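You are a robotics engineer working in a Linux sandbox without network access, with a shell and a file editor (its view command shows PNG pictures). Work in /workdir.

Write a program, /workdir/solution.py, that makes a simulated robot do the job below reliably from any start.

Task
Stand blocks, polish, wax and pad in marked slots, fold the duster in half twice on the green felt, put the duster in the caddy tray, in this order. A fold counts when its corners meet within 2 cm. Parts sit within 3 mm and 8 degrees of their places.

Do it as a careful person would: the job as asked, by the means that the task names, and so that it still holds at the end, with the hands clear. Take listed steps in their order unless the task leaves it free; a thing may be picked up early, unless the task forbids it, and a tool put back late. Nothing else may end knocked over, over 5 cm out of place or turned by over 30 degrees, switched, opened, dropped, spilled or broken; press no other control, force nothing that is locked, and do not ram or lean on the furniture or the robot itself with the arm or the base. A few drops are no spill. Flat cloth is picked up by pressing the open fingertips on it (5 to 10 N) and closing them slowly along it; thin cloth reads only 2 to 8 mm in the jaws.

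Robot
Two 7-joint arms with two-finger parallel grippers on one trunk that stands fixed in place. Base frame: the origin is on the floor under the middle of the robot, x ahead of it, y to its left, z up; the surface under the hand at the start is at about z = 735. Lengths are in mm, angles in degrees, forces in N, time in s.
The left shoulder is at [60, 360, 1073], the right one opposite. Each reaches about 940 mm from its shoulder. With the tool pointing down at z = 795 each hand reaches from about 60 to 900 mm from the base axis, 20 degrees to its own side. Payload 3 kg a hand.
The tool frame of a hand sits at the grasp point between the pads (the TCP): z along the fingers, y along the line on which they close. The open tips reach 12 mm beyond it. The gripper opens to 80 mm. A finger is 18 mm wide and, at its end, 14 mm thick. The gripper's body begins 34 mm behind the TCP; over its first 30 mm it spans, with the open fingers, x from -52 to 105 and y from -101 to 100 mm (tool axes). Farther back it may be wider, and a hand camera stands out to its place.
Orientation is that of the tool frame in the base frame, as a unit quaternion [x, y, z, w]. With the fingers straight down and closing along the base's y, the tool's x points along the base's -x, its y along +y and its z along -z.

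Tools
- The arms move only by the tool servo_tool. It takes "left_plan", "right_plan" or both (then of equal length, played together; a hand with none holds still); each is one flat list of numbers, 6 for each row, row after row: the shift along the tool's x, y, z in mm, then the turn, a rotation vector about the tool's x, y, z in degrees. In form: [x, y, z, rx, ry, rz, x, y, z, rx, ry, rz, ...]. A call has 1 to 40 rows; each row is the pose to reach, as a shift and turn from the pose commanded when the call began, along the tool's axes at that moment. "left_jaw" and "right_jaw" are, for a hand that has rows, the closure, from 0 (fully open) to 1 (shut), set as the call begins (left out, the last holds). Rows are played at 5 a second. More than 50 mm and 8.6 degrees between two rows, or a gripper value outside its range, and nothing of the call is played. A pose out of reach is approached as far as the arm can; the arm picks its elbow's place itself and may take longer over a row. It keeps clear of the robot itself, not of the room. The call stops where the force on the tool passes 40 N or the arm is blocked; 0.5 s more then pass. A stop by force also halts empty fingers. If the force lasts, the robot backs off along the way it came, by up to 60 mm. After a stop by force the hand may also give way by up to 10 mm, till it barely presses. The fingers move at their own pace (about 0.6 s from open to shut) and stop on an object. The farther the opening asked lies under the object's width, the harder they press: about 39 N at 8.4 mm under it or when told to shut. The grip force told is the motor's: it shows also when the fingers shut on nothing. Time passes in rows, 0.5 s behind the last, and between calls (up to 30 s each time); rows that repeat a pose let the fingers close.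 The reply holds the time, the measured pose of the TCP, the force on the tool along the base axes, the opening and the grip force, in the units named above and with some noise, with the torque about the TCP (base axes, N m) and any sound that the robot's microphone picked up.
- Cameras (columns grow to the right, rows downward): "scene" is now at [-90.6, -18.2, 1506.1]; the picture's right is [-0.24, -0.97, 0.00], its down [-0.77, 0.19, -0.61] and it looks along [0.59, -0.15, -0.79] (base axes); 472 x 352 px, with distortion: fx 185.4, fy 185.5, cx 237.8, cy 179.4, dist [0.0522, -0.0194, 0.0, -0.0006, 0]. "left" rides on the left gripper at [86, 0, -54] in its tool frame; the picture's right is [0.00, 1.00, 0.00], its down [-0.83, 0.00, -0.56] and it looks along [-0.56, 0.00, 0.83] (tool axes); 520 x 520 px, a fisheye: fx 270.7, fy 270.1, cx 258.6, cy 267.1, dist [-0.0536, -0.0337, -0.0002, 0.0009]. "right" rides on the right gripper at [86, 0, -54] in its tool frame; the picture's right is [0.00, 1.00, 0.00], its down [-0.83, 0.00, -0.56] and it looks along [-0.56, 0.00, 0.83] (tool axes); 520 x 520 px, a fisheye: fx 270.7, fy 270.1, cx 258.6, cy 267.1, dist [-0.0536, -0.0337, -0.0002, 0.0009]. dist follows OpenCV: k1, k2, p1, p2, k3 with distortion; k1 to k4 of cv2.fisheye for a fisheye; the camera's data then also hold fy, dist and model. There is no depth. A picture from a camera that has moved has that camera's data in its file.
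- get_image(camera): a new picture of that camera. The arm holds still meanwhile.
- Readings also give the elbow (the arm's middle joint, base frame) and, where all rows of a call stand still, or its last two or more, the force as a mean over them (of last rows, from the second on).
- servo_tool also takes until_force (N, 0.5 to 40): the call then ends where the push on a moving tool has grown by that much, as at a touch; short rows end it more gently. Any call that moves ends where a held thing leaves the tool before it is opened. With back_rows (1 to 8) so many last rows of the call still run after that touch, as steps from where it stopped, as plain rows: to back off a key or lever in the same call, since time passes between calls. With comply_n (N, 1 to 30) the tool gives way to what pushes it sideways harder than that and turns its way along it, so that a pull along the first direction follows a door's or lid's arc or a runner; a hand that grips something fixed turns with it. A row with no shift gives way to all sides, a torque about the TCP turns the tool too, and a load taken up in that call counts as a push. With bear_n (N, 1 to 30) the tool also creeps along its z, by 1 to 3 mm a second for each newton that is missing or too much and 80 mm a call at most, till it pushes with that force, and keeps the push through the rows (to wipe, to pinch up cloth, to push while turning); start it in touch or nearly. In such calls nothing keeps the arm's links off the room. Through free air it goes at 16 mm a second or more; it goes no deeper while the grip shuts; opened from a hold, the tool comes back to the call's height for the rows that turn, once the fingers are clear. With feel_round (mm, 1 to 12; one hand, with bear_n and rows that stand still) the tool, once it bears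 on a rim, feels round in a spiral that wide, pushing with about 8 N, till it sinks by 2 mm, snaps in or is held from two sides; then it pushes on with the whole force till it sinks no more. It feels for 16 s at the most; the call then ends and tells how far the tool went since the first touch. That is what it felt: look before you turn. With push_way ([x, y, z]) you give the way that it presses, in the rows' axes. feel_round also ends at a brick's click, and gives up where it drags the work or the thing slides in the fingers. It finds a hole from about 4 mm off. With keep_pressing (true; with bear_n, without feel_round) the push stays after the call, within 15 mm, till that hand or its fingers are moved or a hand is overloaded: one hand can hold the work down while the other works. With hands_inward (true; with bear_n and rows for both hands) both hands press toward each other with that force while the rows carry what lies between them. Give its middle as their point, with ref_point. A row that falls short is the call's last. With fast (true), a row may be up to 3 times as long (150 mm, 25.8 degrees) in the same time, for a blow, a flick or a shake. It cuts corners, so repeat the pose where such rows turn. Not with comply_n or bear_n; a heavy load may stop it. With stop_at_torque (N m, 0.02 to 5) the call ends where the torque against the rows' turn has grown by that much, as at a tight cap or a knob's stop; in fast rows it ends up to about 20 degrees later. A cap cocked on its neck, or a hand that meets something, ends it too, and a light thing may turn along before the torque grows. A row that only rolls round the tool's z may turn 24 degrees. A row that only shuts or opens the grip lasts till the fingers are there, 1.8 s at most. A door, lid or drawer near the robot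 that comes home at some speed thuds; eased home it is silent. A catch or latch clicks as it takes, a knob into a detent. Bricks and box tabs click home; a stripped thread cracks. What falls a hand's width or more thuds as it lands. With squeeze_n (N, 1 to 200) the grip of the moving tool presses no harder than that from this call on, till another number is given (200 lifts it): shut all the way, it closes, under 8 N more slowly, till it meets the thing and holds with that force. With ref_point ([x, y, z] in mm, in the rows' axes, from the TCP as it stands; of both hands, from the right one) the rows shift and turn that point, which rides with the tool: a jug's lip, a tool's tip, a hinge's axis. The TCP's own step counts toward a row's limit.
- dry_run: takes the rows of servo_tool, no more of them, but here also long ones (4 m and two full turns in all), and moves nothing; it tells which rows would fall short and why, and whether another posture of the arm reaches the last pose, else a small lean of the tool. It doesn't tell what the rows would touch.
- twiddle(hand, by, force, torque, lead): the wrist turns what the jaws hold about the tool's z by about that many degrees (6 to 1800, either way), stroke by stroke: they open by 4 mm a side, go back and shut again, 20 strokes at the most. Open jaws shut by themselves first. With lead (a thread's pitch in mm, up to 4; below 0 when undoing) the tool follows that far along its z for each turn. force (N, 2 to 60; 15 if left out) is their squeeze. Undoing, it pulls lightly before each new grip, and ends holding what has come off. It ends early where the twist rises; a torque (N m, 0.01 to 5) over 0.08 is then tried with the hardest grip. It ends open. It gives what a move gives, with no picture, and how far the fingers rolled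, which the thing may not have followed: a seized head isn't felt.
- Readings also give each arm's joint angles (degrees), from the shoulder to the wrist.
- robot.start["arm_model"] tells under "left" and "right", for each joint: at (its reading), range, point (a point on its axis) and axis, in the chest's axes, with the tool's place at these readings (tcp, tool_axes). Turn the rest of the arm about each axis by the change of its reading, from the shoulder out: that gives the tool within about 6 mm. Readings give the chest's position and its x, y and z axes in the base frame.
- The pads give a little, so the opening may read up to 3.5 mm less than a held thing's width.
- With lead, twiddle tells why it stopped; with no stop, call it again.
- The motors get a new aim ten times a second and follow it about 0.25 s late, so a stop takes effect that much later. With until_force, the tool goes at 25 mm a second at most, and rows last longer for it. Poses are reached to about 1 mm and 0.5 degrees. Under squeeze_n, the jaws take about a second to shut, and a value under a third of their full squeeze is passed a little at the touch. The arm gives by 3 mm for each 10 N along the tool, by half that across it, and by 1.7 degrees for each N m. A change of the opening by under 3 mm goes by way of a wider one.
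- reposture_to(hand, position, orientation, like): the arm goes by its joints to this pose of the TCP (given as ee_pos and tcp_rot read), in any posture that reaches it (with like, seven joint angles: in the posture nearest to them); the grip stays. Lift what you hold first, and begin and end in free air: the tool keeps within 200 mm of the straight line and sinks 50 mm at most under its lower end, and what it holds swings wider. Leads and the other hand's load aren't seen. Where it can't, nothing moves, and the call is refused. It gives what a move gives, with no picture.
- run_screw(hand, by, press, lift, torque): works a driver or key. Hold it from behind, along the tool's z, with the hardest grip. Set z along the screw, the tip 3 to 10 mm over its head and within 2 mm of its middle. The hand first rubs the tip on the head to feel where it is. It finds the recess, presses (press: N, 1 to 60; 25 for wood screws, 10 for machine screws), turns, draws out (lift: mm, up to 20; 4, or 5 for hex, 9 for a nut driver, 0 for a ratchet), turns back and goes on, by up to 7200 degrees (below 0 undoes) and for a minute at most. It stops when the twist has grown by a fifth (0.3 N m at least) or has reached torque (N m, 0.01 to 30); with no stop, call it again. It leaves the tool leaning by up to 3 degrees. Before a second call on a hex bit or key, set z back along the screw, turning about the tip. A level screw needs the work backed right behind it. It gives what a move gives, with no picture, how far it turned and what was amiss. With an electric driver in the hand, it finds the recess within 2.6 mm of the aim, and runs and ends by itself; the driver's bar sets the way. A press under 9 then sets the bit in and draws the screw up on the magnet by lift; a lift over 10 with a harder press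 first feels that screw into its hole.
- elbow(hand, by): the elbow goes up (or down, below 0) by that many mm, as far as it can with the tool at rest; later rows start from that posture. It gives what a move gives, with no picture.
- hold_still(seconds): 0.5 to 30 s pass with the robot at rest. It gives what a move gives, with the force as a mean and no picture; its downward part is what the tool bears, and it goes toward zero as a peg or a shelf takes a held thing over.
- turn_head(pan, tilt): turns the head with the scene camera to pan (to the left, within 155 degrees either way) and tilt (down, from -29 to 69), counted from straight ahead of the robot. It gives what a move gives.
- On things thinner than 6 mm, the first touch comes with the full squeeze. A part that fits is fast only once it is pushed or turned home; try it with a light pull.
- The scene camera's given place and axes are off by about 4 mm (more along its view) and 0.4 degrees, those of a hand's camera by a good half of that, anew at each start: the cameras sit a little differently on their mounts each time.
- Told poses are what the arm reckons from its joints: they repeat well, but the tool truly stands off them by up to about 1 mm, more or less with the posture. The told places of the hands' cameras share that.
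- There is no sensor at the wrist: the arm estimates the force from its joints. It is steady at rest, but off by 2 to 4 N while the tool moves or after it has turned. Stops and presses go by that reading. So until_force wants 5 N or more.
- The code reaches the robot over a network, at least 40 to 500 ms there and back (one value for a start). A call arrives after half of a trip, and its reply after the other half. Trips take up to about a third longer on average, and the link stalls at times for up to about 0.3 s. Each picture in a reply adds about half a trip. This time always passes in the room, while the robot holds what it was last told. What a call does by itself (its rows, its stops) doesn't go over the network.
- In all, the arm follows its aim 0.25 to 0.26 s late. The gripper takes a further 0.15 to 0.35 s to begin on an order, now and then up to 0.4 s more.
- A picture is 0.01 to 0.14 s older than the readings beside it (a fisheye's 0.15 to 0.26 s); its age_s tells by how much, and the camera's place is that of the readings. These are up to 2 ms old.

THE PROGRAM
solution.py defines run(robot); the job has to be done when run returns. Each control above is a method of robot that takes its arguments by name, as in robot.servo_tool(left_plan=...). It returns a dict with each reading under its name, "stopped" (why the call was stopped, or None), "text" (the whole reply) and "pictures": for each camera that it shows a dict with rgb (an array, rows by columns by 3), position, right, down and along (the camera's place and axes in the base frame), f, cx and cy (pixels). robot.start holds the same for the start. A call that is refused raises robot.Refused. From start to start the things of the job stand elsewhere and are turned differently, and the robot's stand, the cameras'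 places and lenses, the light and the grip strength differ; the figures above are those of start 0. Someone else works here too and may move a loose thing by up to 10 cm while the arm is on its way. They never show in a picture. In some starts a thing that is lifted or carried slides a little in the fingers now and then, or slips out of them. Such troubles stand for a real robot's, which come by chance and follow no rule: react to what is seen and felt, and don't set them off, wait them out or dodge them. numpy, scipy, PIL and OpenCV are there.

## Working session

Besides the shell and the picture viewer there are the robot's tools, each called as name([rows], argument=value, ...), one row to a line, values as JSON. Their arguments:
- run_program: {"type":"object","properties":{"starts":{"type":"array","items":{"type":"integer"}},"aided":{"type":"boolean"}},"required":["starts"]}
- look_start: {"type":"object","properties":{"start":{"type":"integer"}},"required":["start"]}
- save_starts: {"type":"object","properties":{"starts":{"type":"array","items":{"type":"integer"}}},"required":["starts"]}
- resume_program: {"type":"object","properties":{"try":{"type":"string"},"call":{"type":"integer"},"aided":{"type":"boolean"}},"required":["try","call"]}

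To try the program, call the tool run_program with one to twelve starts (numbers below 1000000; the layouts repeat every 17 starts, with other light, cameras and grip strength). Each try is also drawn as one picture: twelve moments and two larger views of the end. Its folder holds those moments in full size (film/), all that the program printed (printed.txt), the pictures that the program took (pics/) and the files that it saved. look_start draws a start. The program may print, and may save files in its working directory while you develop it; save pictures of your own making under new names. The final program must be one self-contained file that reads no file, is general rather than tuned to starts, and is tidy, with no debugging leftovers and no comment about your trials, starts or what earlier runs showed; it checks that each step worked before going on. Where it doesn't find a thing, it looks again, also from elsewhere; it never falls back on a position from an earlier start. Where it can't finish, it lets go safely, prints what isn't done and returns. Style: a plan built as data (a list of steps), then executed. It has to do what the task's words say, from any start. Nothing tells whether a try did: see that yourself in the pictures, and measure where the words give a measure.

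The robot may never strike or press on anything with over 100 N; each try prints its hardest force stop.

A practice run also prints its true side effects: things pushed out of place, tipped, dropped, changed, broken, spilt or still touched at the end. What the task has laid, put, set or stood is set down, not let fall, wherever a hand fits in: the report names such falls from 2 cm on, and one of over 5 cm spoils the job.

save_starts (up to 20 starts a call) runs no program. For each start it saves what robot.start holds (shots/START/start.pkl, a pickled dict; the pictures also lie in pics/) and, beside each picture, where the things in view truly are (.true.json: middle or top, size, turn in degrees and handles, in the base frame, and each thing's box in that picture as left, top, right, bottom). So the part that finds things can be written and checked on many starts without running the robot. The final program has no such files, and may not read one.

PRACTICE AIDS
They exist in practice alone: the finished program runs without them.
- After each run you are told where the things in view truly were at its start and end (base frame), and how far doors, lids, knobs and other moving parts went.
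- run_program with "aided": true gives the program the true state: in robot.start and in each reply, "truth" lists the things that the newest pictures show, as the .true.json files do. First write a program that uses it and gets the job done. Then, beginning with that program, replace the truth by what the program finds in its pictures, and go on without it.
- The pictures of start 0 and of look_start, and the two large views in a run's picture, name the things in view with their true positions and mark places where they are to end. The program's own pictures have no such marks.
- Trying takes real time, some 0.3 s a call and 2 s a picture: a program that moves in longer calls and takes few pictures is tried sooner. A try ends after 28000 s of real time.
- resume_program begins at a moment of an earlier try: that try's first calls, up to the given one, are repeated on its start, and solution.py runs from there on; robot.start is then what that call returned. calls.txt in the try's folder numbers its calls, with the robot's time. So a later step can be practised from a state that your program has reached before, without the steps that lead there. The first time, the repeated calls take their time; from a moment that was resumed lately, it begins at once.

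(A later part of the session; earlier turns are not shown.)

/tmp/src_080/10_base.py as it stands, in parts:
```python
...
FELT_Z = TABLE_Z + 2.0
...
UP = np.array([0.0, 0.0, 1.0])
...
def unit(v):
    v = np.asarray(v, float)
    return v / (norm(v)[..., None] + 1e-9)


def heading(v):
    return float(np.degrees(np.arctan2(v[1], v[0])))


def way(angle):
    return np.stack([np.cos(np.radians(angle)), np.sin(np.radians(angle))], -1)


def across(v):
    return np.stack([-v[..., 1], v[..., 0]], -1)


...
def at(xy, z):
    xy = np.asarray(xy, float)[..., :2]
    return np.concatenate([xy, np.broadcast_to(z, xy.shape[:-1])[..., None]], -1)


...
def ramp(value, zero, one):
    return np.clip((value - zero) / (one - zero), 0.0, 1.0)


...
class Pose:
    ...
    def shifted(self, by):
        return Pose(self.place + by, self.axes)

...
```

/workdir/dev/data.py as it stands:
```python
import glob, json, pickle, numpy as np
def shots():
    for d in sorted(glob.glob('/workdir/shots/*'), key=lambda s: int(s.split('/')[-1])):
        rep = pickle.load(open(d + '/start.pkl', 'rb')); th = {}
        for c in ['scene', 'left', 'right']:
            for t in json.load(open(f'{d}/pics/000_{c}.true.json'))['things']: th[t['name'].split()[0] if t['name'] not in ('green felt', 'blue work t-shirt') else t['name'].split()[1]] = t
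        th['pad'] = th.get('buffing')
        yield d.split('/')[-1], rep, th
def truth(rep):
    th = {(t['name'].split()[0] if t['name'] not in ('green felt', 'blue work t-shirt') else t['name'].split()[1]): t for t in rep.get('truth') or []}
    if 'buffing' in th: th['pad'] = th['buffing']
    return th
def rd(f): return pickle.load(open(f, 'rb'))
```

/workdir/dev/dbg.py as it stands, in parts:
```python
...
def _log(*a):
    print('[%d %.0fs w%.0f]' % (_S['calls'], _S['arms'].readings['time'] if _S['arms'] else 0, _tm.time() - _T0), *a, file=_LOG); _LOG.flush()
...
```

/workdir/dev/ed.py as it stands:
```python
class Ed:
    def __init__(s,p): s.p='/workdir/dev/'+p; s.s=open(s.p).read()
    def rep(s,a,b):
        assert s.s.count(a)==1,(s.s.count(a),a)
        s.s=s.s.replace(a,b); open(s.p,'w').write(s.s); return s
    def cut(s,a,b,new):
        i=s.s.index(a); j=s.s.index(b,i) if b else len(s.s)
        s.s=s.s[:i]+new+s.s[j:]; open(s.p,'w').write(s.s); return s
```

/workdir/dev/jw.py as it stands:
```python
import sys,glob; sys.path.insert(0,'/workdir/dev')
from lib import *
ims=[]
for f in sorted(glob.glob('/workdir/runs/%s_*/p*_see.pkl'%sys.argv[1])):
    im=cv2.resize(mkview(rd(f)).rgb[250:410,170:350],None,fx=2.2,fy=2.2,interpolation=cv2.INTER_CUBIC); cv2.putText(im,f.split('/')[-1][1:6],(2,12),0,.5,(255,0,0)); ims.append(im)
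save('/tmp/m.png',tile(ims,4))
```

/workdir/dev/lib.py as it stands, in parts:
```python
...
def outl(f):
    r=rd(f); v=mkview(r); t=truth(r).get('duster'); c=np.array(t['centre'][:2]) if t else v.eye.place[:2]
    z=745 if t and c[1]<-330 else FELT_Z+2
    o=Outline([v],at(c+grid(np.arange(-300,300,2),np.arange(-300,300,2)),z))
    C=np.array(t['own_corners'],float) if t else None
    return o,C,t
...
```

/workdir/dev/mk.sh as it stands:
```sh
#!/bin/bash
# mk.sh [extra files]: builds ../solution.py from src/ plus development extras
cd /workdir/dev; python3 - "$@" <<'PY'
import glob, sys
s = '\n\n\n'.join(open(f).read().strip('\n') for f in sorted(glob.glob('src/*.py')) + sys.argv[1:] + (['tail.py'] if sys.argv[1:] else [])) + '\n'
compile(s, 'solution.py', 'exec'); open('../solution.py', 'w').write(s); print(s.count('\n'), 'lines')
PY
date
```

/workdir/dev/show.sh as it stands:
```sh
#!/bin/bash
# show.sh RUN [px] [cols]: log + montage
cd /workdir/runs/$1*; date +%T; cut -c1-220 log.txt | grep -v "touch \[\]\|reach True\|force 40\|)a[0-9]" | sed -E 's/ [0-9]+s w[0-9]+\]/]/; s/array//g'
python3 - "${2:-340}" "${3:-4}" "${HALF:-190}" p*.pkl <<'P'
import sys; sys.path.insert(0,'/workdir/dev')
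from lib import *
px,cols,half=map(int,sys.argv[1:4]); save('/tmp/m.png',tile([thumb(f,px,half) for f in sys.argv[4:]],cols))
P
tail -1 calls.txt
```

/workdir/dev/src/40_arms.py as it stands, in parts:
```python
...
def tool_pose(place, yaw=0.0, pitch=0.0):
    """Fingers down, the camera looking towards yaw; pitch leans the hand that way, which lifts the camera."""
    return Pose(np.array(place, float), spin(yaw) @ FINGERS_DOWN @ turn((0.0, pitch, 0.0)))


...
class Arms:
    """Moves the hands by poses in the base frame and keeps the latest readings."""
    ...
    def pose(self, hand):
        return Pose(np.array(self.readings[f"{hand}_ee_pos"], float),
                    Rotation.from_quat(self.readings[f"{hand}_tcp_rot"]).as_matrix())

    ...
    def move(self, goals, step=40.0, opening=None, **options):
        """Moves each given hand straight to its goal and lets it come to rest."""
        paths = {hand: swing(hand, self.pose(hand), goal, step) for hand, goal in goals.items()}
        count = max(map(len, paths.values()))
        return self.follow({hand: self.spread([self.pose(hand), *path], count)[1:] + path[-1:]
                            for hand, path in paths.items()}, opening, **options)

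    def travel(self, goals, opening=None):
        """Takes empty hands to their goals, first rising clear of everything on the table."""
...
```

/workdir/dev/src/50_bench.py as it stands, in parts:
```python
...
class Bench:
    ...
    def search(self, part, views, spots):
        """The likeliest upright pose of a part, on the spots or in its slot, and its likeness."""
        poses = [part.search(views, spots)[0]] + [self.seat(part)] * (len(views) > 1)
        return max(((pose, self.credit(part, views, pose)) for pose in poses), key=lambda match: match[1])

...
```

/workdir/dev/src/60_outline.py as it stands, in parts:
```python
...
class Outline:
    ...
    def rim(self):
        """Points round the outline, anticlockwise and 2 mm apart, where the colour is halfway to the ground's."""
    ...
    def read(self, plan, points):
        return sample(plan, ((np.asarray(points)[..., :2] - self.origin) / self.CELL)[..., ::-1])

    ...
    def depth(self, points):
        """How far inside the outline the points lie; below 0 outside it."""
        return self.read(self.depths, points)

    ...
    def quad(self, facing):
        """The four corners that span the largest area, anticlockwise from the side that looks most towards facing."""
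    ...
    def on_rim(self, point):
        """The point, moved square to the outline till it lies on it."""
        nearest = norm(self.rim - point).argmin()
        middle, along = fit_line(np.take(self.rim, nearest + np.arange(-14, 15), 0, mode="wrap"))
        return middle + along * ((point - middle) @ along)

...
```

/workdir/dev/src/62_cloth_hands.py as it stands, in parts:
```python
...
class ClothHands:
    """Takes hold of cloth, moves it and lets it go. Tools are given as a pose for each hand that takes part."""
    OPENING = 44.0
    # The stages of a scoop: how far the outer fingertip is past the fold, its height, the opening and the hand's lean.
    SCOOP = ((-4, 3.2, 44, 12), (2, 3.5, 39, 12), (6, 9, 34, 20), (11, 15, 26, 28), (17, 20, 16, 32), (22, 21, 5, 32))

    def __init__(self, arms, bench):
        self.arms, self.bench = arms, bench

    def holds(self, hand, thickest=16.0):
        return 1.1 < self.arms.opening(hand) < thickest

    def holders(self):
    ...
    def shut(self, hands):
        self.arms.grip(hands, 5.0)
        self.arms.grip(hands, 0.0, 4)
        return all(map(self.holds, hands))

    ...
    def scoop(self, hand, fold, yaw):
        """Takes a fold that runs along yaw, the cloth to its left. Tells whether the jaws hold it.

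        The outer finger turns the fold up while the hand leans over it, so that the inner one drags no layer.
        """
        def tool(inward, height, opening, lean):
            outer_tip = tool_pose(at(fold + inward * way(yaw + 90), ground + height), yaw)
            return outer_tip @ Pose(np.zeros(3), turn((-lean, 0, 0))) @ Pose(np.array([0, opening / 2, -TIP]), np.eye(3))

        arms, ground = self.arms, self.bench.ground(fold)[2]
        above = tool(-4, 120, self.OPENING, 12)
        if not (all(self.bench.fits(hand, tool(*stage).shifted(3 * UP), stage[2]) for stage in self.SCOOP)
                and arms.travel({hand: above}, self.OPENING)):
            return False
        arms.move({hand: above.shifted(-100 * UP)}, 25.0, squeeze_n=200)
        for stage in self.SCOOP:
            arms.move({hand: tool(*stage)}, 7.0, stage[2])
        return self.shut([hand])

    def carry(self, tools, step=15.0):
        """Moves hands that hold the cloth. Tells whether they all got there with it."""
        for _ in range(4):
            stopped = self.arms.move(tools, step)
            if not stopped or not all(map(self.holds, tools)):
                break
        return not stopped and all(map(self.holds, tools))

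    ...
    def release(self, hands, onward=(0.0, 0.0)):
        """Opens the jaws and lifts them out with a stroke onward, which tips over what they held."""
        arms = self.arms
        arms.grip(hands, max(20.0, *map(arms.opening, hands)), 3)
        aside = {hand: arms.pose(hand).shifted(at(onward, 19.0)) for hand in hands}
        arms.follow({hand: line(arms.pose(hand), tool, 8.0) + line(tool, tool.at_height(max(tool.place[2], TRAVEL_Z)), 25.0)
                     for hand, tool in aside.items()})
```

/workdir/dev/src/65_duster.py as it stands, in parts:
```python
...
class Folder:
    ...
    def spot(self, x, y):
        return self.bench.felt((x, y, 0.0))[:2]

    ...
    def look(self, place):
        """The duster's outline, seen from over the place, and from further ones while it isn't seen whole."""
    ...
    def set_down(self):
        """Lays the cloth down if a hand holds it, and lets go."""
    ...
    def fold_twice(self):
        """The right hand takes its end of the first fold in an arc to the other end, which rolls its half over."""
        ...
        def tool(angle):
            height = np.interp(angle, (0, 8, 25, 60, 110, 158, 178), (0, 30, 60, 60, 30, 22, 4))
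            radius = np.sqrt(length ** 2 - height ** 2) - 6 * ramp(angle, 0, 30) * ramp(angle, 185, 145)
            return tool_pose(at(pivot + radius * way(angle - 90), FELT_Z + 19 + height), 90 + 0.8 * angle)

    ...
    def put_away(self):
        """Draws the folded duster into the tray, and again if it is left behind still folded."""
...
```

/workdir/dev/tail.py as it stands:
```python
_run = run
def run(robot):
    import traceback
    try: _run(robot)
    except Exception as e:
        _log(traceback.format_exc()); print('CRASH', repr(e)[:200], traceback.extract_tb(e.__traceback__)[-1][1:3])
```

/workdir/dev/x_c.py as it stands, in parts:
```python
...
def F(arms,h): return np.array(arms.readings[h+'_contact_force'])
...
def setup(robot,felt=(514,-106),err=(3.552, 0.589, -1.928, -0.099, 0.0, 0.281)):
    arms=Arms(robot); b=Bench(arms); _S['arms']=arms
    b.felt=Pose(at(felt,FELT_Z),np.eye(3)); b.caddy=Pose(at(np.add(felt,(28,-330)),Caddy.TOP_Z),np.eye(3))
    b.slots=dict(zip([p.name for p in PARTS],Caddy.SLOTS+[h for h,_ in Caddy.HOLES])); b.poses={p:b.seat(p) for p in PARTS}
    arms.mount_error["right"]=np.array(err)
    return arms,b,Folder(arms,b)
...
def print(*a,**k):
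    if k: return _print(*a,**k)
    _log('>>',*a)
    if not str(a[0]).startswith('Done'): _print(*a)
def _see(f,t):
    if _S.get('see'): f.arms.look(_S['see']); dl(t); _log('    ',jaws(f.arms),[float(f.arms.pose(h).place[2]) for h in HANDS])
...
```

View /tmp/m.png

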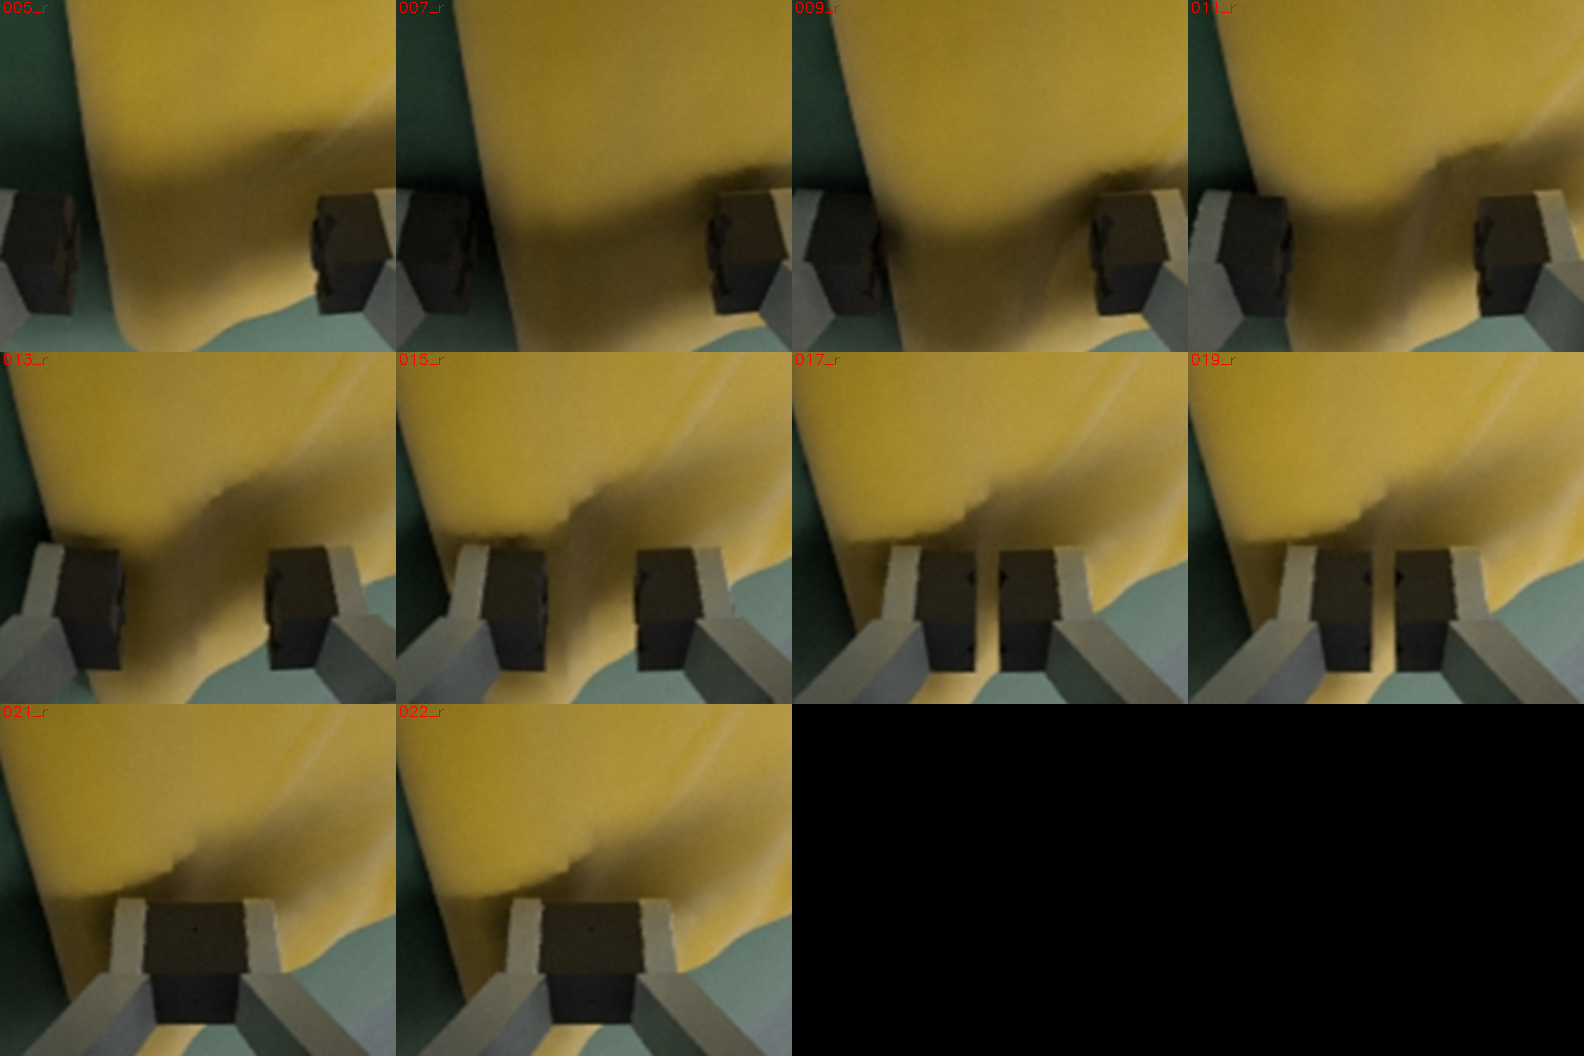

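```bash
cd /workdir/dev && python3 - <<'E'
from ed import Ed
e=Ed('src/62_cloth_hands.py')
e.rep("    SCOOP = ((-4, 3.2, 44, 12), (2, 3.5, 39, 12), (6, 9, 34, 20), (11, 15, 26, 28), (17, 20, 16, 32), (22, 21, 5, 32))",
"    SCOOP = ((-5, 1, 72, 7), (5, 1, 62, 8), (9, 5.5, 48, 18), (13, 11, 36, 26), (17, 16, 24, 32), (22, 20, 14, 32), (26, 21, 5, 32))")
e.rep("above = tool(-4, 120, self.OPENING, 12)","above = tool(*self.SCOOP[0]).shifted(120 * UP)")
e.rep("and arms.travel({hand: above}, self.OPENING)):","and arms.travel({hand: above}, self.SCOOP[0][2])):")
e.rep("""        return self.shut([hand])
""","""        if not self.shut([hand]):
            arms.move({hand: arms.pose(hand).shifted(30 * UP)})
        return self.holds(hand)
""")
E
cat > x_e.py <<'E'
def run(robot):
    arms,b,f=setup(robot,(464,-56),[0.206,0.777,-1.511,-0.072,0.09,0.065])
    s0=Arms.servo
    def s(self,**k):
        r=s0(self,**k)
        if self.pose('right').place[2]<790: _S['see']='right'; _see(f,'st'); _log(F(arms,'right'))
        return r
    Arms.servo=s
    f.put_away()
E
./mk.sh dbg.py x_c.py x_e.py; grep -n "def fits" -A14 src/50_bench.py
```

```text
2325 lines
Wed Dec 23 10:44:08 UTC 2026
130:    def fits(self, hand, tool, opening):
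131-        """Whether the hand can be there: within reach, off the ground, and with the wrist over the table."""
132-        if not in_reach(hand, tool) or self.felt.inverse(tool((0, 0, -310)))[0] > 320:
133-            return False
134-        points = tool(hand_points(opening))
135-        return (points - self.ground(points))[:, 2].min() > 2.0
136-
137-    def clear_for(self, view, part, pose):
138-        """Where the picture doesn't show things that would hide the part at this pose: other parts and the caddy."""
139-        eye, points = view.eye.place, pose(part.skin)
140-        clear = self.clear_at(view, part, points.mean(0))
141-        at_rim = points + (eye - points) * ((Caddy.TOP_Z - points[:, 2:]) / (eye[2] - points[:, 2:]))
142-        hidden = (points[:, 2] < Caddy.TOP_Z - 1) & (self.ground(at_rim)[:, 2] == Caddy.TOP_Z)
143-        if hidden.mean() < 0.15 or hidden.all():
144-            return clear * (not hidden.all())
```

```bash
cd /workdir/dev && sed -i 's/tool(\*stage).shifted(3 \* UP)/tool(*stage).shifted(5 * UP)/' src/62_cloth_hands.py && ./mk.sh dbg.py x_c.py x_e.py
```

```text
2325 lines
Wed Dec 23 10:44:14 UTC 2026
```

resume_program(try="091_start45", call=391, aided=true)

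```text
start 45: the program ran to its end; ended at 838 s after 39 calls; force stops 0; side effects: none; picture: runs/093_start45/film.png
truly, at the start (base frame, mm): purple sanding block middle [378.0, 11.0, 767.0], turned 9.0 degrees; red sanding block middle [509.0, 240.0, 765.0], turned -142.0 degrees; orange sanding block middle [416.0, 279.0, 765.0], turned 173.0 degrees; green sanding block middle [484.0, 55.0, 767.0], turned 94.0 degrees; blue sanding block middle [489.0, 173.0, 765.0], turned -102.0 degrees; polish bottle middle [570.0, 246.0, 782.0], turned -79.0 degrees; wax tin middle [401.0, 190.0, 762.0], turned 154.0 degrees; buffing pad middle [311.0, 203.0, 773.0], turned -74.0 degrees; duster middle [684.0, 224.0, 752.0], its own corners [[620.0, 305.0, 736.0], [704.0, 322.0, 746.0], [693.0, 132.0, 736.0], [584.0, 206.0, 736.0]], 26% lying open; green felt top [464.0, -56.0, 737.0], turned 90.0 degrees; caddy tray top [576.0, -386.0, 741.0], turned -90.0 degrees; finishing caddy middle [492.0, -386.0, 752.0], turned -90.0 degrees
truly, at the end (base frame, mm): purple sanding block middle [341.0, -292.0, 773.0], turned -90.0 degrees; red sanding block middle [342.0, -339.0, 773.0], turned 90.0 degrees; orange sanding block middle [342.0, -386.0, 773.0], turned 90.0 degrees; green sanding block middle [341.0, -433.0, 773.0], turned 90.0 degrees; blue sanding block middle [342.0, -480.0, 773.0], turned 91.0 degrees; polish bottle middle [420.0, -309.0, 790.0], turned -78.0 degrees; wax tin middle [421.0, -386.0, 770.0], turned 133.0 degrees; buffing pad middle [421.0, -464.0, 781.0], turned -74.0 degrees; duster middle [573.0, -386.0, 744.0], its own corners [[637.0, -331.0, 747.0], [633.0, -299.0, 743.0], [635.0, -300.0, 744.0], [635.0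, -327.0, 748.0]], 27% lying open; green felt top [464.0, -56.0, 737.0], turned 90.0 degrees; caddy tray top [576.0, -386.0, 741.0], turned -90.0 degrees; finishing caddy middle [492.0, -386.0, 752.0], turned -90.0 degrees
CRASH StepFailed('the duster has come unfolded') (2119, 'put_away')
```

```bash
cd /workdir/dev && grep -v "^\[[0-9 sw]*\]     " ../runs/093_start45/log.txt | cut -c1-150;python3 jw.py 093
```

```text
[2 797s w4] track_caddy (V) -> True P([ 493.1 -386.4  769. ] [-0.  -0.   0.1])
[2 797s w4] look 0.07 open 0.27 top 756.0 [[521,92,742],[517,109,738],[519,108,738],[517,99,746]] 01:17 02:16 12:2 03:9 13:12 23:12
[4 800s w8] look 0.26 open 0.27 top 756.0 [[521,92,742],[517,109,738],[519,108,738],[517,99,746]] 01:17 02:16 12:2 03:9 13:12 23:12
[4 800s w8]    (372,-39)a87/1.0 (525,-41)a86/1.0 (518,108)a101/1.0 (370,109)a87/1.0 sides [149. 153. 150. 147.] [] 
[7 804s w12] st open 0.27 top 756.0 [[521,92,742],[517,109,738],[519,108,738],[517,99,746]] 01:17 02:16 12:2 03:9 13:12 23:12
[7 804s w12] [0.2 2.5 2.4]
[9 806s w15] st open 0.27 top 756.0 [[521,92,742],[517,109,738],[519,108,738],[517,99,746]] 01:17 02:16 12:2 03:9 13:12 23:12
[9 806s w15] [0.2 2.  2.5]
[11 807s w21] st open 0.27 top 756.0 [[521,92,742],[517,109,738],[519,108,738],[517,99,746]] 01:17 02:16 12:2 03:9 13:12 23:12
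[11 807s w21] [-0.3  1.5  4.4]
[13 809s w28] st open 0.27 top 755.0 [[521,92,742],[517,109,738],[519,108,738],[517,100,745]] 01:17 02:16 12:2 03:9 13:11 23:10
[13 809s w28] [0.2 2.5 2.3]
[15 810s w35] st open 0.26 top 760.0 [[521,94,742],[517,109,738],[519,109,738],[518,101,745]] 01:16 02:15 12:2 03:8 13:10 23:10
[15 810s w35] [-0.7  2.7  2.4]
[17 812s w40] st open 0.25 top 764.0 [[521,94,742],[517,109,738],[519,109,738],[518,101,745]] 01:16 02:15 12:2 03:8 13:10 23:10
[17 812s w40] [0.  3.1 2.1]
[19 814s w46] st open 0.25 top 767.0 [[521,94,742],[517,109,738],[519,109,738],[518,101,745]] 01:16 02:15 12:2 03:8 13:10 23:10
[19 814s w46] [-0.1  3.   2. ]
[21 815s w54] st open 0.25 top 766.0 [[521,94,742],[517,109,738],[519,109,738],[518,101,745]] 01:16 02:15 12:2 03:8 13:10 23:10
[21 815s w54] [0.7 2.5 2.5]
[23 816s w59] st open 0.25 top 766.0 [[521,94,742],[517,109,738],[519,109,738],[518,101,745]] 01:16 02:15 12:2 03:8 13:10 23:10
[23 816s w59] [0.7 2.5 2.5]
[25 818s w68] st open 0.24 top 767.0 [[521,94,742],[517,109,738],[519,109,738],[518,101,745]] 01:16 02:15 12:2 03:8 13:10 23:10
[25 818s w68] [0.7 2.5 2.3]
[25 818s w68] shut True ([(2.2, 32.0)], [array([450., -17., 770.])])
[26 818s w69] after shut open 0.24 top 767.0 [[521,94,742],[517,109,738],[519,109,738],[518,101,745]] 01:16 02:15 12:2 03:8 13:10 23:10
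[28 821s w82] st open 0.24 top 780.0 [[516,56,742],[515,81,738],[517,80,738],[513,63,745]] 01:25 02:24 12:2 03:8 13:19 23:18
[28 821s w82] [0.  2.9 1.5]
[32 829s w124] st open 0.24 top 779.0 [[637,-284,751],[636,-271,762],[638,-271,763],[635,-282,752]] 01:17 02:17 12:2 03:3 13:14 23:15
[32 829s w124] [0.8 1.7 1.1]
[34 831s w136] st open 0.26 top 766.0 [[637,-331,747],[633,-298,743],[636,-300,744],[635,-327,748]] 01:33 02:31 12:3 03:4 13:29 23:27
[34 831s w136] [0.7 5.3 6.2]
[36 834s w152] st open 0.27 top 763.0 [[637,-331,747],[633,-299,743],[635,-300,744],[635,-327,748]] 01:32 02:31 12:2 03:4 13:28 23:27
[36 834s w152] [0.9 1.9 0.9]
[39 838s w161] track_caddy (V) -> True P([ 492.9 -386.8  769. ] [-0.  -0.   0.2])
[39 838s w161] look 0.29 open 0.27 top 763.0 [[637,-331,747],[633,-299,743],[635,-300,744],[635,-327,748]] 01:32 02:31 12:2 03:4 13:28 23:27
[39 838s w161]    (504,-466)a95/1.0 (657,-455)a89/1.0 (632,-298)a99/1.0 (489,-309)a88/1.0 sides [158. 154. 159. 143.] [] 
[39 838s w161] Traceback (most recent call last):
  File "solution.py", line 2323, in run
    try: _run(robot)
         ~~~~^^^^^^^
  File "solution.py", line 2317, in run
    f.put_away()
    ~~~~~~~~~~^^
  File "solution.py", line 2294, in g
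    try: return f(self,*a,**k)
                ~^^^^^^^^^^^^^
  File "solution.py", line 2119, in put_away
    raise StepFailed("the duster has come unfolded")
<run_path>.StepFailed: the duster has come unfolded

[39 838s w161] >> CRASH StepFailed('the duster has come unfolded') (2119, 'put_away')
```

View /tmp/m.png

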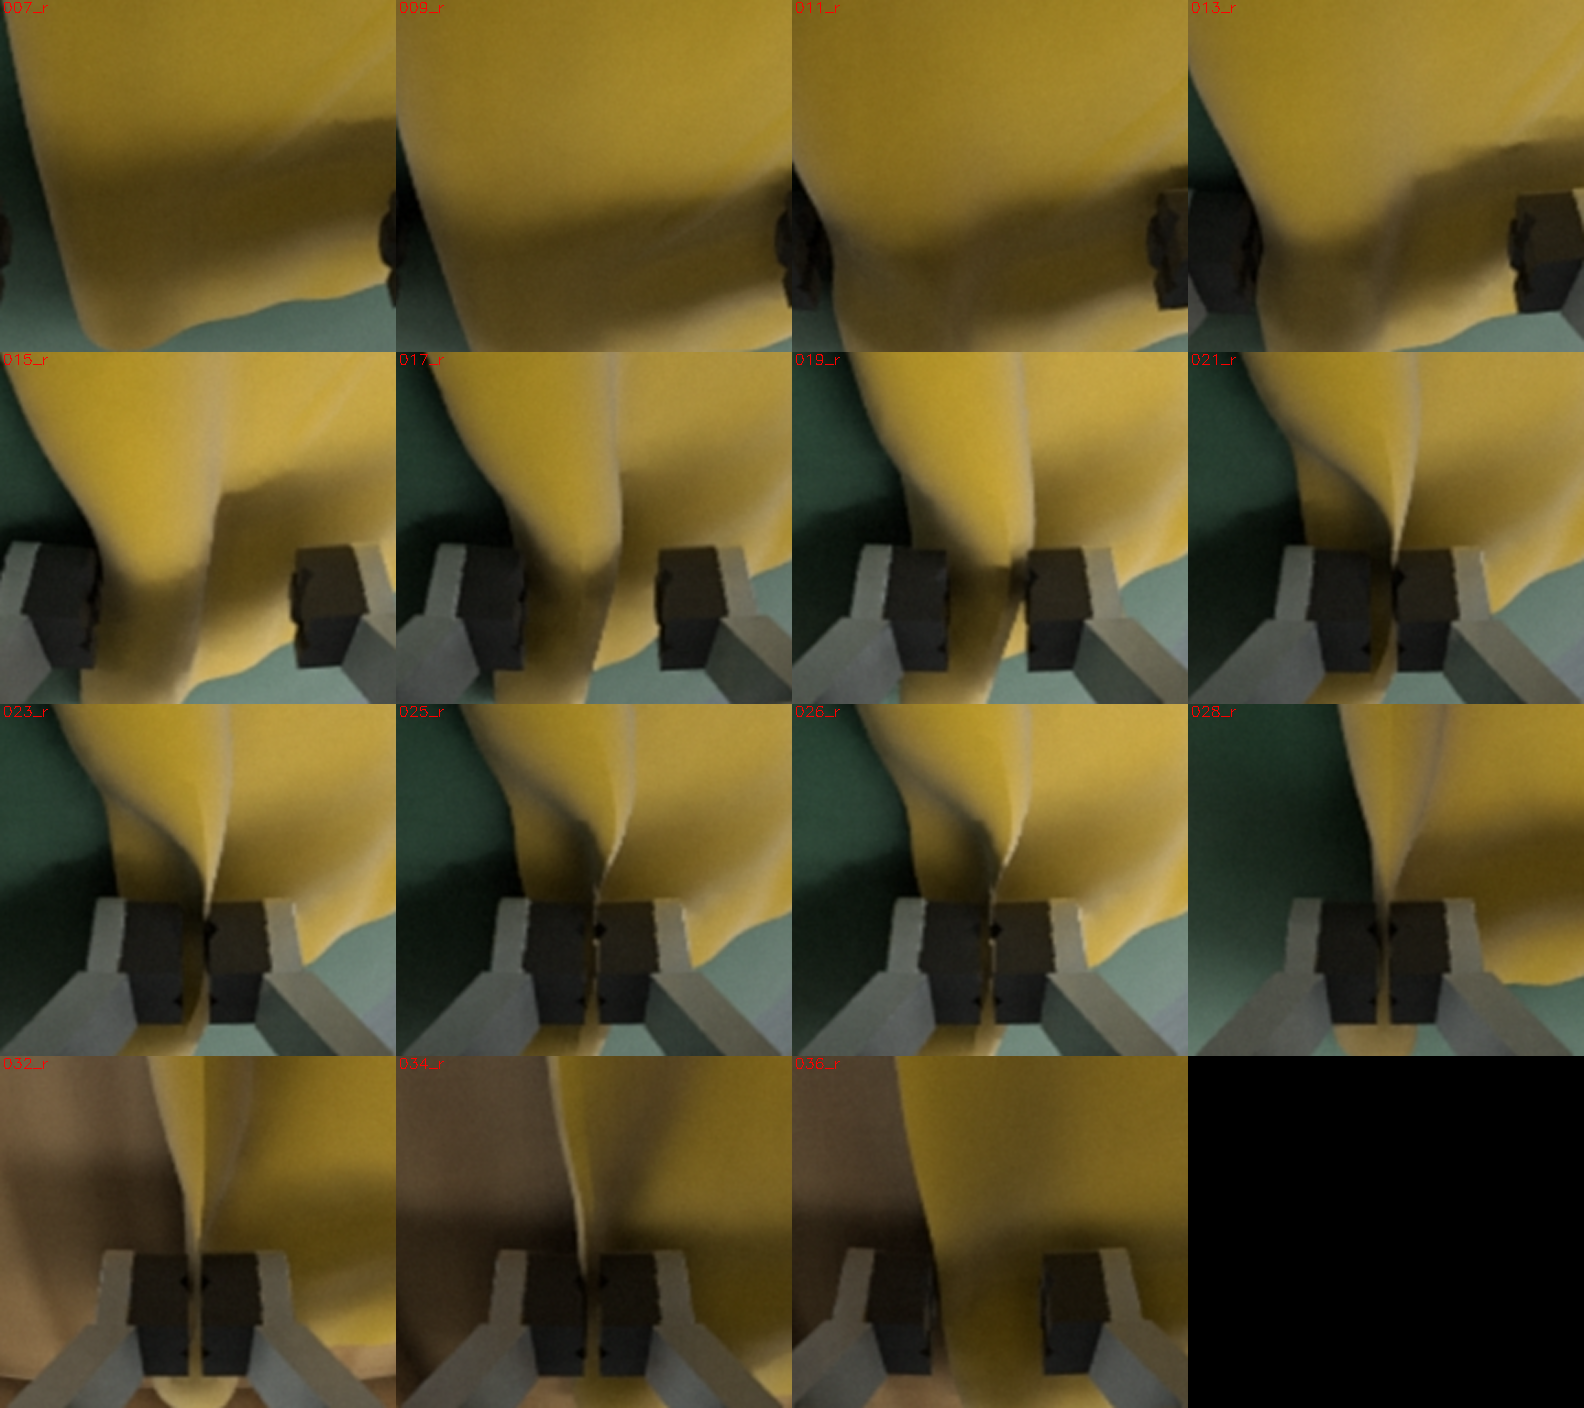

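```bash
cd /workdir/dev; python3 - <<'E'
from ed import Ed
e=Ed('src/65_duster.py')
e.rep("np.sqrt(length ** 2 - height ** 2) - 6 * ramp(angle, 0, 30) * ramp(angle, 185, 145)","np.sqrt(length ** 2 - height ** 2) + np.interp(angle, (0, 30, 135, 178), (0, -6, -6, 8))")
E
cat > x_e.py <<'E'
def straighten(f):
    o=f.look(f.spot(10,40)); a,b=(c.tip for c in o.quad(-90)[:2]); fold,yaw=o.on_rim((a+b)/2),heading(b-a)
    if f.hands.scoop('right',fold,yaw):
        for d,z in ((10,48),(35,40),(55,23)):
            f.hands.carry({'right':tool_pose(at(fold+d*way(yaw-90),FELT_Z+z),yaw)},14.)
        f.hands.release(['right'])
    f.set_down()
def run(robot):
    arms,b,f=setup(robot,(464,-56),[0.206,0.777,-1.511,-0.072,0.09,0.065])
    try: f.fold_twice()
    except StepFailed as e: print(e)
    _S['see']='right'
    straighten(f)
    f.put_away()
E
./mk.sh dbg.py x_c.py x_e.py
```

```text
2330 lines
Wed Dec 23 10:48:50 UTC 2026
```

resume_program(try="090_start45", call=383, aided=true)

```text
start 45: the program ran to its end; ended at 860 s after 53 calls; force stops 0; side effects: none; picture: runs/094_start45/film.png
truly, at the start (base frame, mm): purple sanding block middle [378.0, 11.0, 767.0], turned 9.0 degrees; red sanding block middle [509.0, 240.0, 765.0], turned -142.0 degrees; orange sanding block middle [416.0, 279.0, 765.0], turned 173.0 degrees; green sanding block middle [484.0, 55.0, 767.0], turned 94.0 degrees; blue sanding block middle [489.0, 173.0, 765.0], turned -102.0 degrees; polish bottle middle [570.0, 246.0, 782.0], turned -79.0 degrees; wax tin middle [401.0, 190.0, 762.0], turned 154.0 degrees; buffing pad middle [311.0, 203.0, 773.0], turned -74.0 degrees; duster middle [684.0, 224.0, 752.0], its own corners [[620.0, 305.0, 736.0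], [704.0, 322.0, 746.0], [693.0, 132.0, 736.0], [584.0, 206.0, 736.0]], 26% lying open; green felt top [464.0, -56.0, 737.0], turned 90.0 degrees; caddy tray top [576.0, -386.0, 741.0], turned -90.0 degrees; finishing caddy middle [492.0, -386.0, 752.0], turned -90.0 degrees
truly, at the end (base frame, mm): purple sanding block middle [341.0, -292.0, 773.0], turned -90.0 degrees; red sanding block middle [342.0, -339.0, 773.0], turned 90.0 degrees; orange sanding block middle [342.0, -386.0, 773.0], turned 90.0 degrees; green sanding block middle [341.0, -433.0, 773.0], turned 90.0 degrees; blue sanding block middle [342.0, -480.0, 773.0], turned 91.0 degrees; polish bottle middle [420.0, -309.0, 790.0], turned -78.0 degrees; wax tin middle [421.0, -386.0, 770.0], turned 133.0 degrees; buffing pad middle [421.0, -464.0, 781.0], turned -74.0 degrees; duster middle [575.0, -389.0, 744.0], its own corners [[637.0, -318.0, 746.0], [637.0, -315.0, 743.0], [634.0, -313.0, 743.0], [635.0, -314.0, 746.0]], 25% lying open; green felt top [464.0, -56.0, 737.0], turned 90.0 degrees; caddy tray top [576.0, -386.0, 741.0], turned -90.0 degrees; finishing caddy middle [492.0, -386.0, 752.0], turned -90.0 degrees
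```

```bash
cd /workdir/dev && HALF=115 ./show.sh 094 330 4
```

```text
10:54:15
[6] unwind (right, None) -> None [-3.0, -22.6, 3.0, 149.5, 1.4, 52.9, -1.1]
[8] look 0.26 open 0.26 top 758.0 [[515,108,739],[517,108,739],[510,116,739],[509,114,743]] 01:2 02:9 12:10 03:9 13:10 23:4
[10] look 0.26 open 0.26 top 758.0 [[515,108,739],[517,108,739],[510,116,739],[509,114,743]] 01:2 02:9 12:10 03:9 13:10 23:4
[21] shut True ([(2.6, 31.9)], [([448., -12., 770.])])
[22] after shut open 0.23 top 771.0 [[515,108,739],[517,108,739],[510,116,739],[510,115,743]] 01:2 02:9 12:10 03:9 13:10 23:4
[22]      [(80.0, 0.0), (2.6, 31.9)] [984.1, 769.5]
[30] track_caddy (V) -> True P([ 493.4 -386.6  769. ] [-0.  -0.   0.1])
[30] look 0.14 open 0.25 top 758.0 [[507,32,740],[510,33,739],[503,40,739],[502,39,743]] 01:3 02:9 12:9 03:9 13:10 23:4
[32] look 0.26 open 0.25 top 758.0 [[507,32,740],[510,33,739],[503,40,739],[502,39,743]] 01:3 02:9 12:9 03:9 13:10 23:4
[43] shut True ([(2.6, 31.8)], [([448., -93., 770.])])
[44] after shut open 0.23 top 771.0 [[507,33,740],[510,33,739],[503,40,739],[502,39,742]] 01:3 02:8 12:9 03:8 13:10 23:3
[44]      [(80.0, 0.0), (2.6, 31.8)] [984.0, 769.5]
[53] track_caddy (V) -> True P([ 492.8 -386.6  768.9] [ 0.  -0.   0.1])
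[53] look 0.26 open 0.25 top 759.0 [[637,-318,746],[637,-315,743],[634,-313,743],[635,-314,746]] 01:4 02:6 12:3 03:4 13:3 23:3
436 859.5 s get_image
```

View /tmp/m.png

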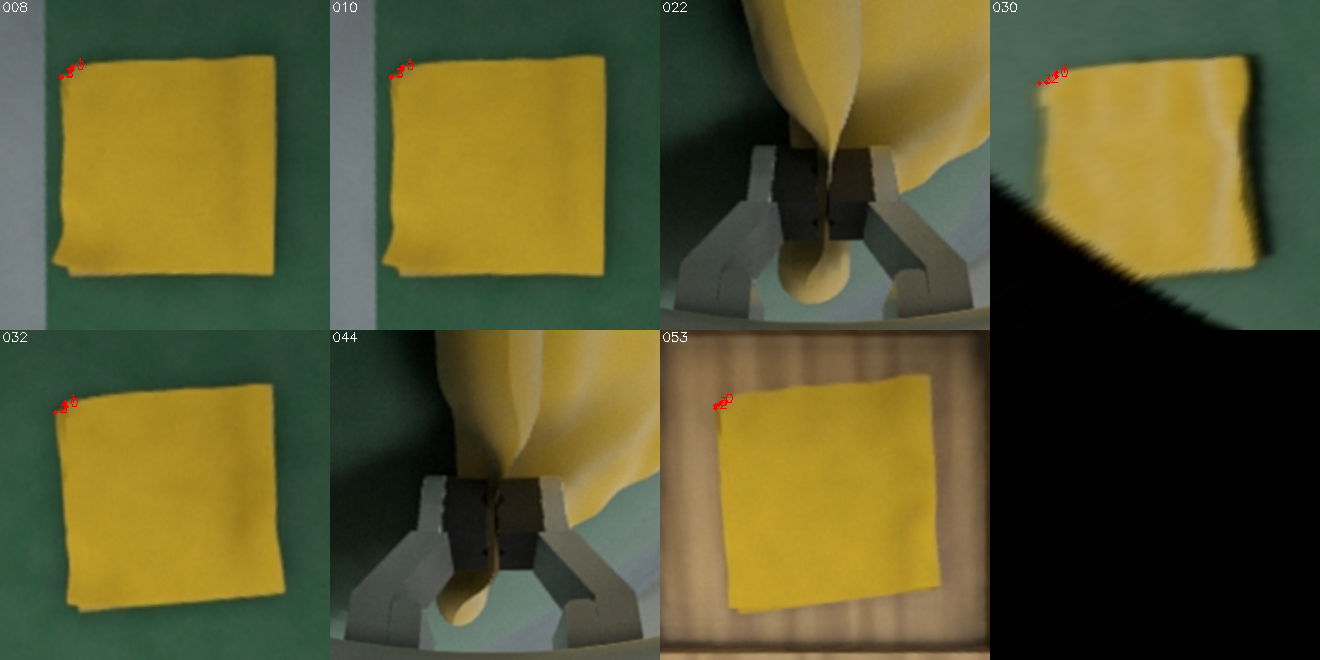

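```bash
cd /workdir/dev; grep -n "def outl" -A12 lib.py; cat > f5.py <<'E'
import glob,re,sys
from lib import *
ims=[]
for d in sorted(sum((glob.glob('/workdir/runs/%s_*'%r) for r in sys.argv[1:]),[])):
    last=None
    for l in open(d+'/log.txt'):
        m=re.search(r'^\[(\d+).*\] look ([\d.]+).*?(\[\[.*\]\])(.*)',l)
        if not m: continue
        w=max(int(x) for x in re.findall(r':(\d+)',m[4]))
        if .22<float(m[2])<.34 and w<80 and m[3]!=last:
            last=m[3]; o,_,_=outl(glob.glob(d+'/p%03d_*'%int(m[1]))[0]); q=o.quad(-90); a,b=q[0].tip,q[1].tip
            far=o.points[((o.points-a)@across(unit(b-a))>45)&((o.points-a)@unit(b-a)>60)]
            st=ndimage.gaussian_gradient_magnitude(o.shade,.8)/2; v=o.read(st,far)[o.depth(far)>8]
            r=sorted(cv2.minAreaRect(o.rim.astype(np.float32))[1])
            print(d[-11:],m[1],'worst',w,'rect',np.round(r),'fill %.3f'%(o.share*294**2/r[0]/r[1]),'corner a%d/%.1f'%(q[2].angle,q[2].sharpness),'crease %.0f'%o.read(o.creases,far).sum(),'n>.003',(v>.003).sum(),'reach %.0f'%((o.rim-o.on_rim((a+b)/2))@across(unit(b-a))).max(),o.is_quartered)
E
python3 f5.py 071 078 082 090 091 093 094
```

```text
30:def outl(f):
31-    r=rd(f); v=mkview(r); t=truth(r).get('duster'); c=np.array(t['centre'][:2]) if t else v.eye.place[:2]
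32-    z=745 if t and c[1]<-330 else FELT_Z+2
33-    o=Outline([v],at(c+grid(np.arange(-300,300,2),np.arange(-300,300,2)),z))
34-    C=np.array(t['own_corners'],float) if t else None
35-    return o,C,t
36-def gaps(C): return sorted(int(round(norm(C[i]-C[j]))) for i in range(4) for j in range(i))
071_start45 19 worst 24 rect [153. 155.] fill 0.978 corner a90/1.0 crease 1 n>.003 216 reach 153 True
078_start45 2 worst 24 rect [153. 155.] fill 0.982 corner a90/1.0 crease 1 n>.003 231 reach 154 True
078_start45 26 worst 14 rect [151. 153.] fill 0.992 corner a89/1.0 crease 3 n>.003 352 reach 151 True
082_start52 502 worst 22 rect [153. 162.] fill 0.944 corner a103/1.0 crease 51 n>.003 448 reach 162 False
082_start53 313 worst 17 rect [152. 156.] fill 0.978 corner a93/0.5 crease 24 n>.003 836 reach 152 True
082_start53 337 worst 9 rect [151. 152.] fill 0.990 corner a89/1.0 crease 25 n>.003 722 reach 149 True
082_start59 413 worst 41 rect [155. 160.] fill 0.936 corner a138/0.0 crease 167 n>.003 1230 reach 159 False
082_start60 422 worst 16 rect [153. 155.] fill 0.955 corner a104/1.0 crease 28 n>.003 870 reach 153 True
082_start60 446 worst 16 rect [150. 151.] fill 0.995 corner a92/0.9 crease 32 n>.003 970 reach 150 True
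082_start61 535 worst 21 rect [155. 155.] fill 0.964 corner a108/0.9 crease 24 n>.003 213 reach 156 True
082_start61 559 worst 7 rect [151. 152.] fill 0.990 corner a96/1.0 crease 1 n>.003 314 reach 150 True
082_start62 344 worst 45 rect [150. 159.] fill 0.922 corner a87/1.0 crease 236 n>.003 1143 reach 149 False
082_start63 346 worst 20 rect [153. 156.] fill 0.976 corner a105/1.0 crease 128 n>.003 1379 reach 153 True
082_start63 370 worst 10 rect [151. 154.] fill 0.995 corner a92/1.0 crease 49 n>.003 1015 reach 152 True
090_start45 53 worst 19 rect [151. 153.] fill 0.979 corner a99/1.0 crease 32 n>.003 429 reach 151 True
090_start45 73 worst 73 rect [157. 186.] fill 0.843 corner a106/0.7 crease 72 n>.003 958 reach 182 False
091_start45 8 worst 17 rect [150. 155.] fill 0.984 corner a101/1.0 crease 44 n>.003 465 reach 149 True
091_start45 26 worst 29 rect [152. 158.] fill 0.957 corner a108/1.0 crease 29 n>.003 539 reach 150 True
093_start45 4 worst 17 rect [150. 155.] fill 0.980 corner a101/1.0 crease 43 n>.003 483 reach 149 True
093_start45 39 worst 32 rect [154. 161.] fill 0.990 corner a99/1.0 crease 83 n>.003 809 reach 160 True
094_start45 8 worst 10 rect [154. 155.] fill 0.952 corner a94/0.8 crease 4 n>.003 291 reach 155 True
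094_start45 32 worst 10 rect [151. 153.] fill 0.980 corner a92/0.8 crease 15 n>.003 365 reach 151 True
094_start45 53 worst 6 rect [148. 154.] fill 0.978 corner a95/0.8 crease 7 n>.003 523 reach 147 True
```

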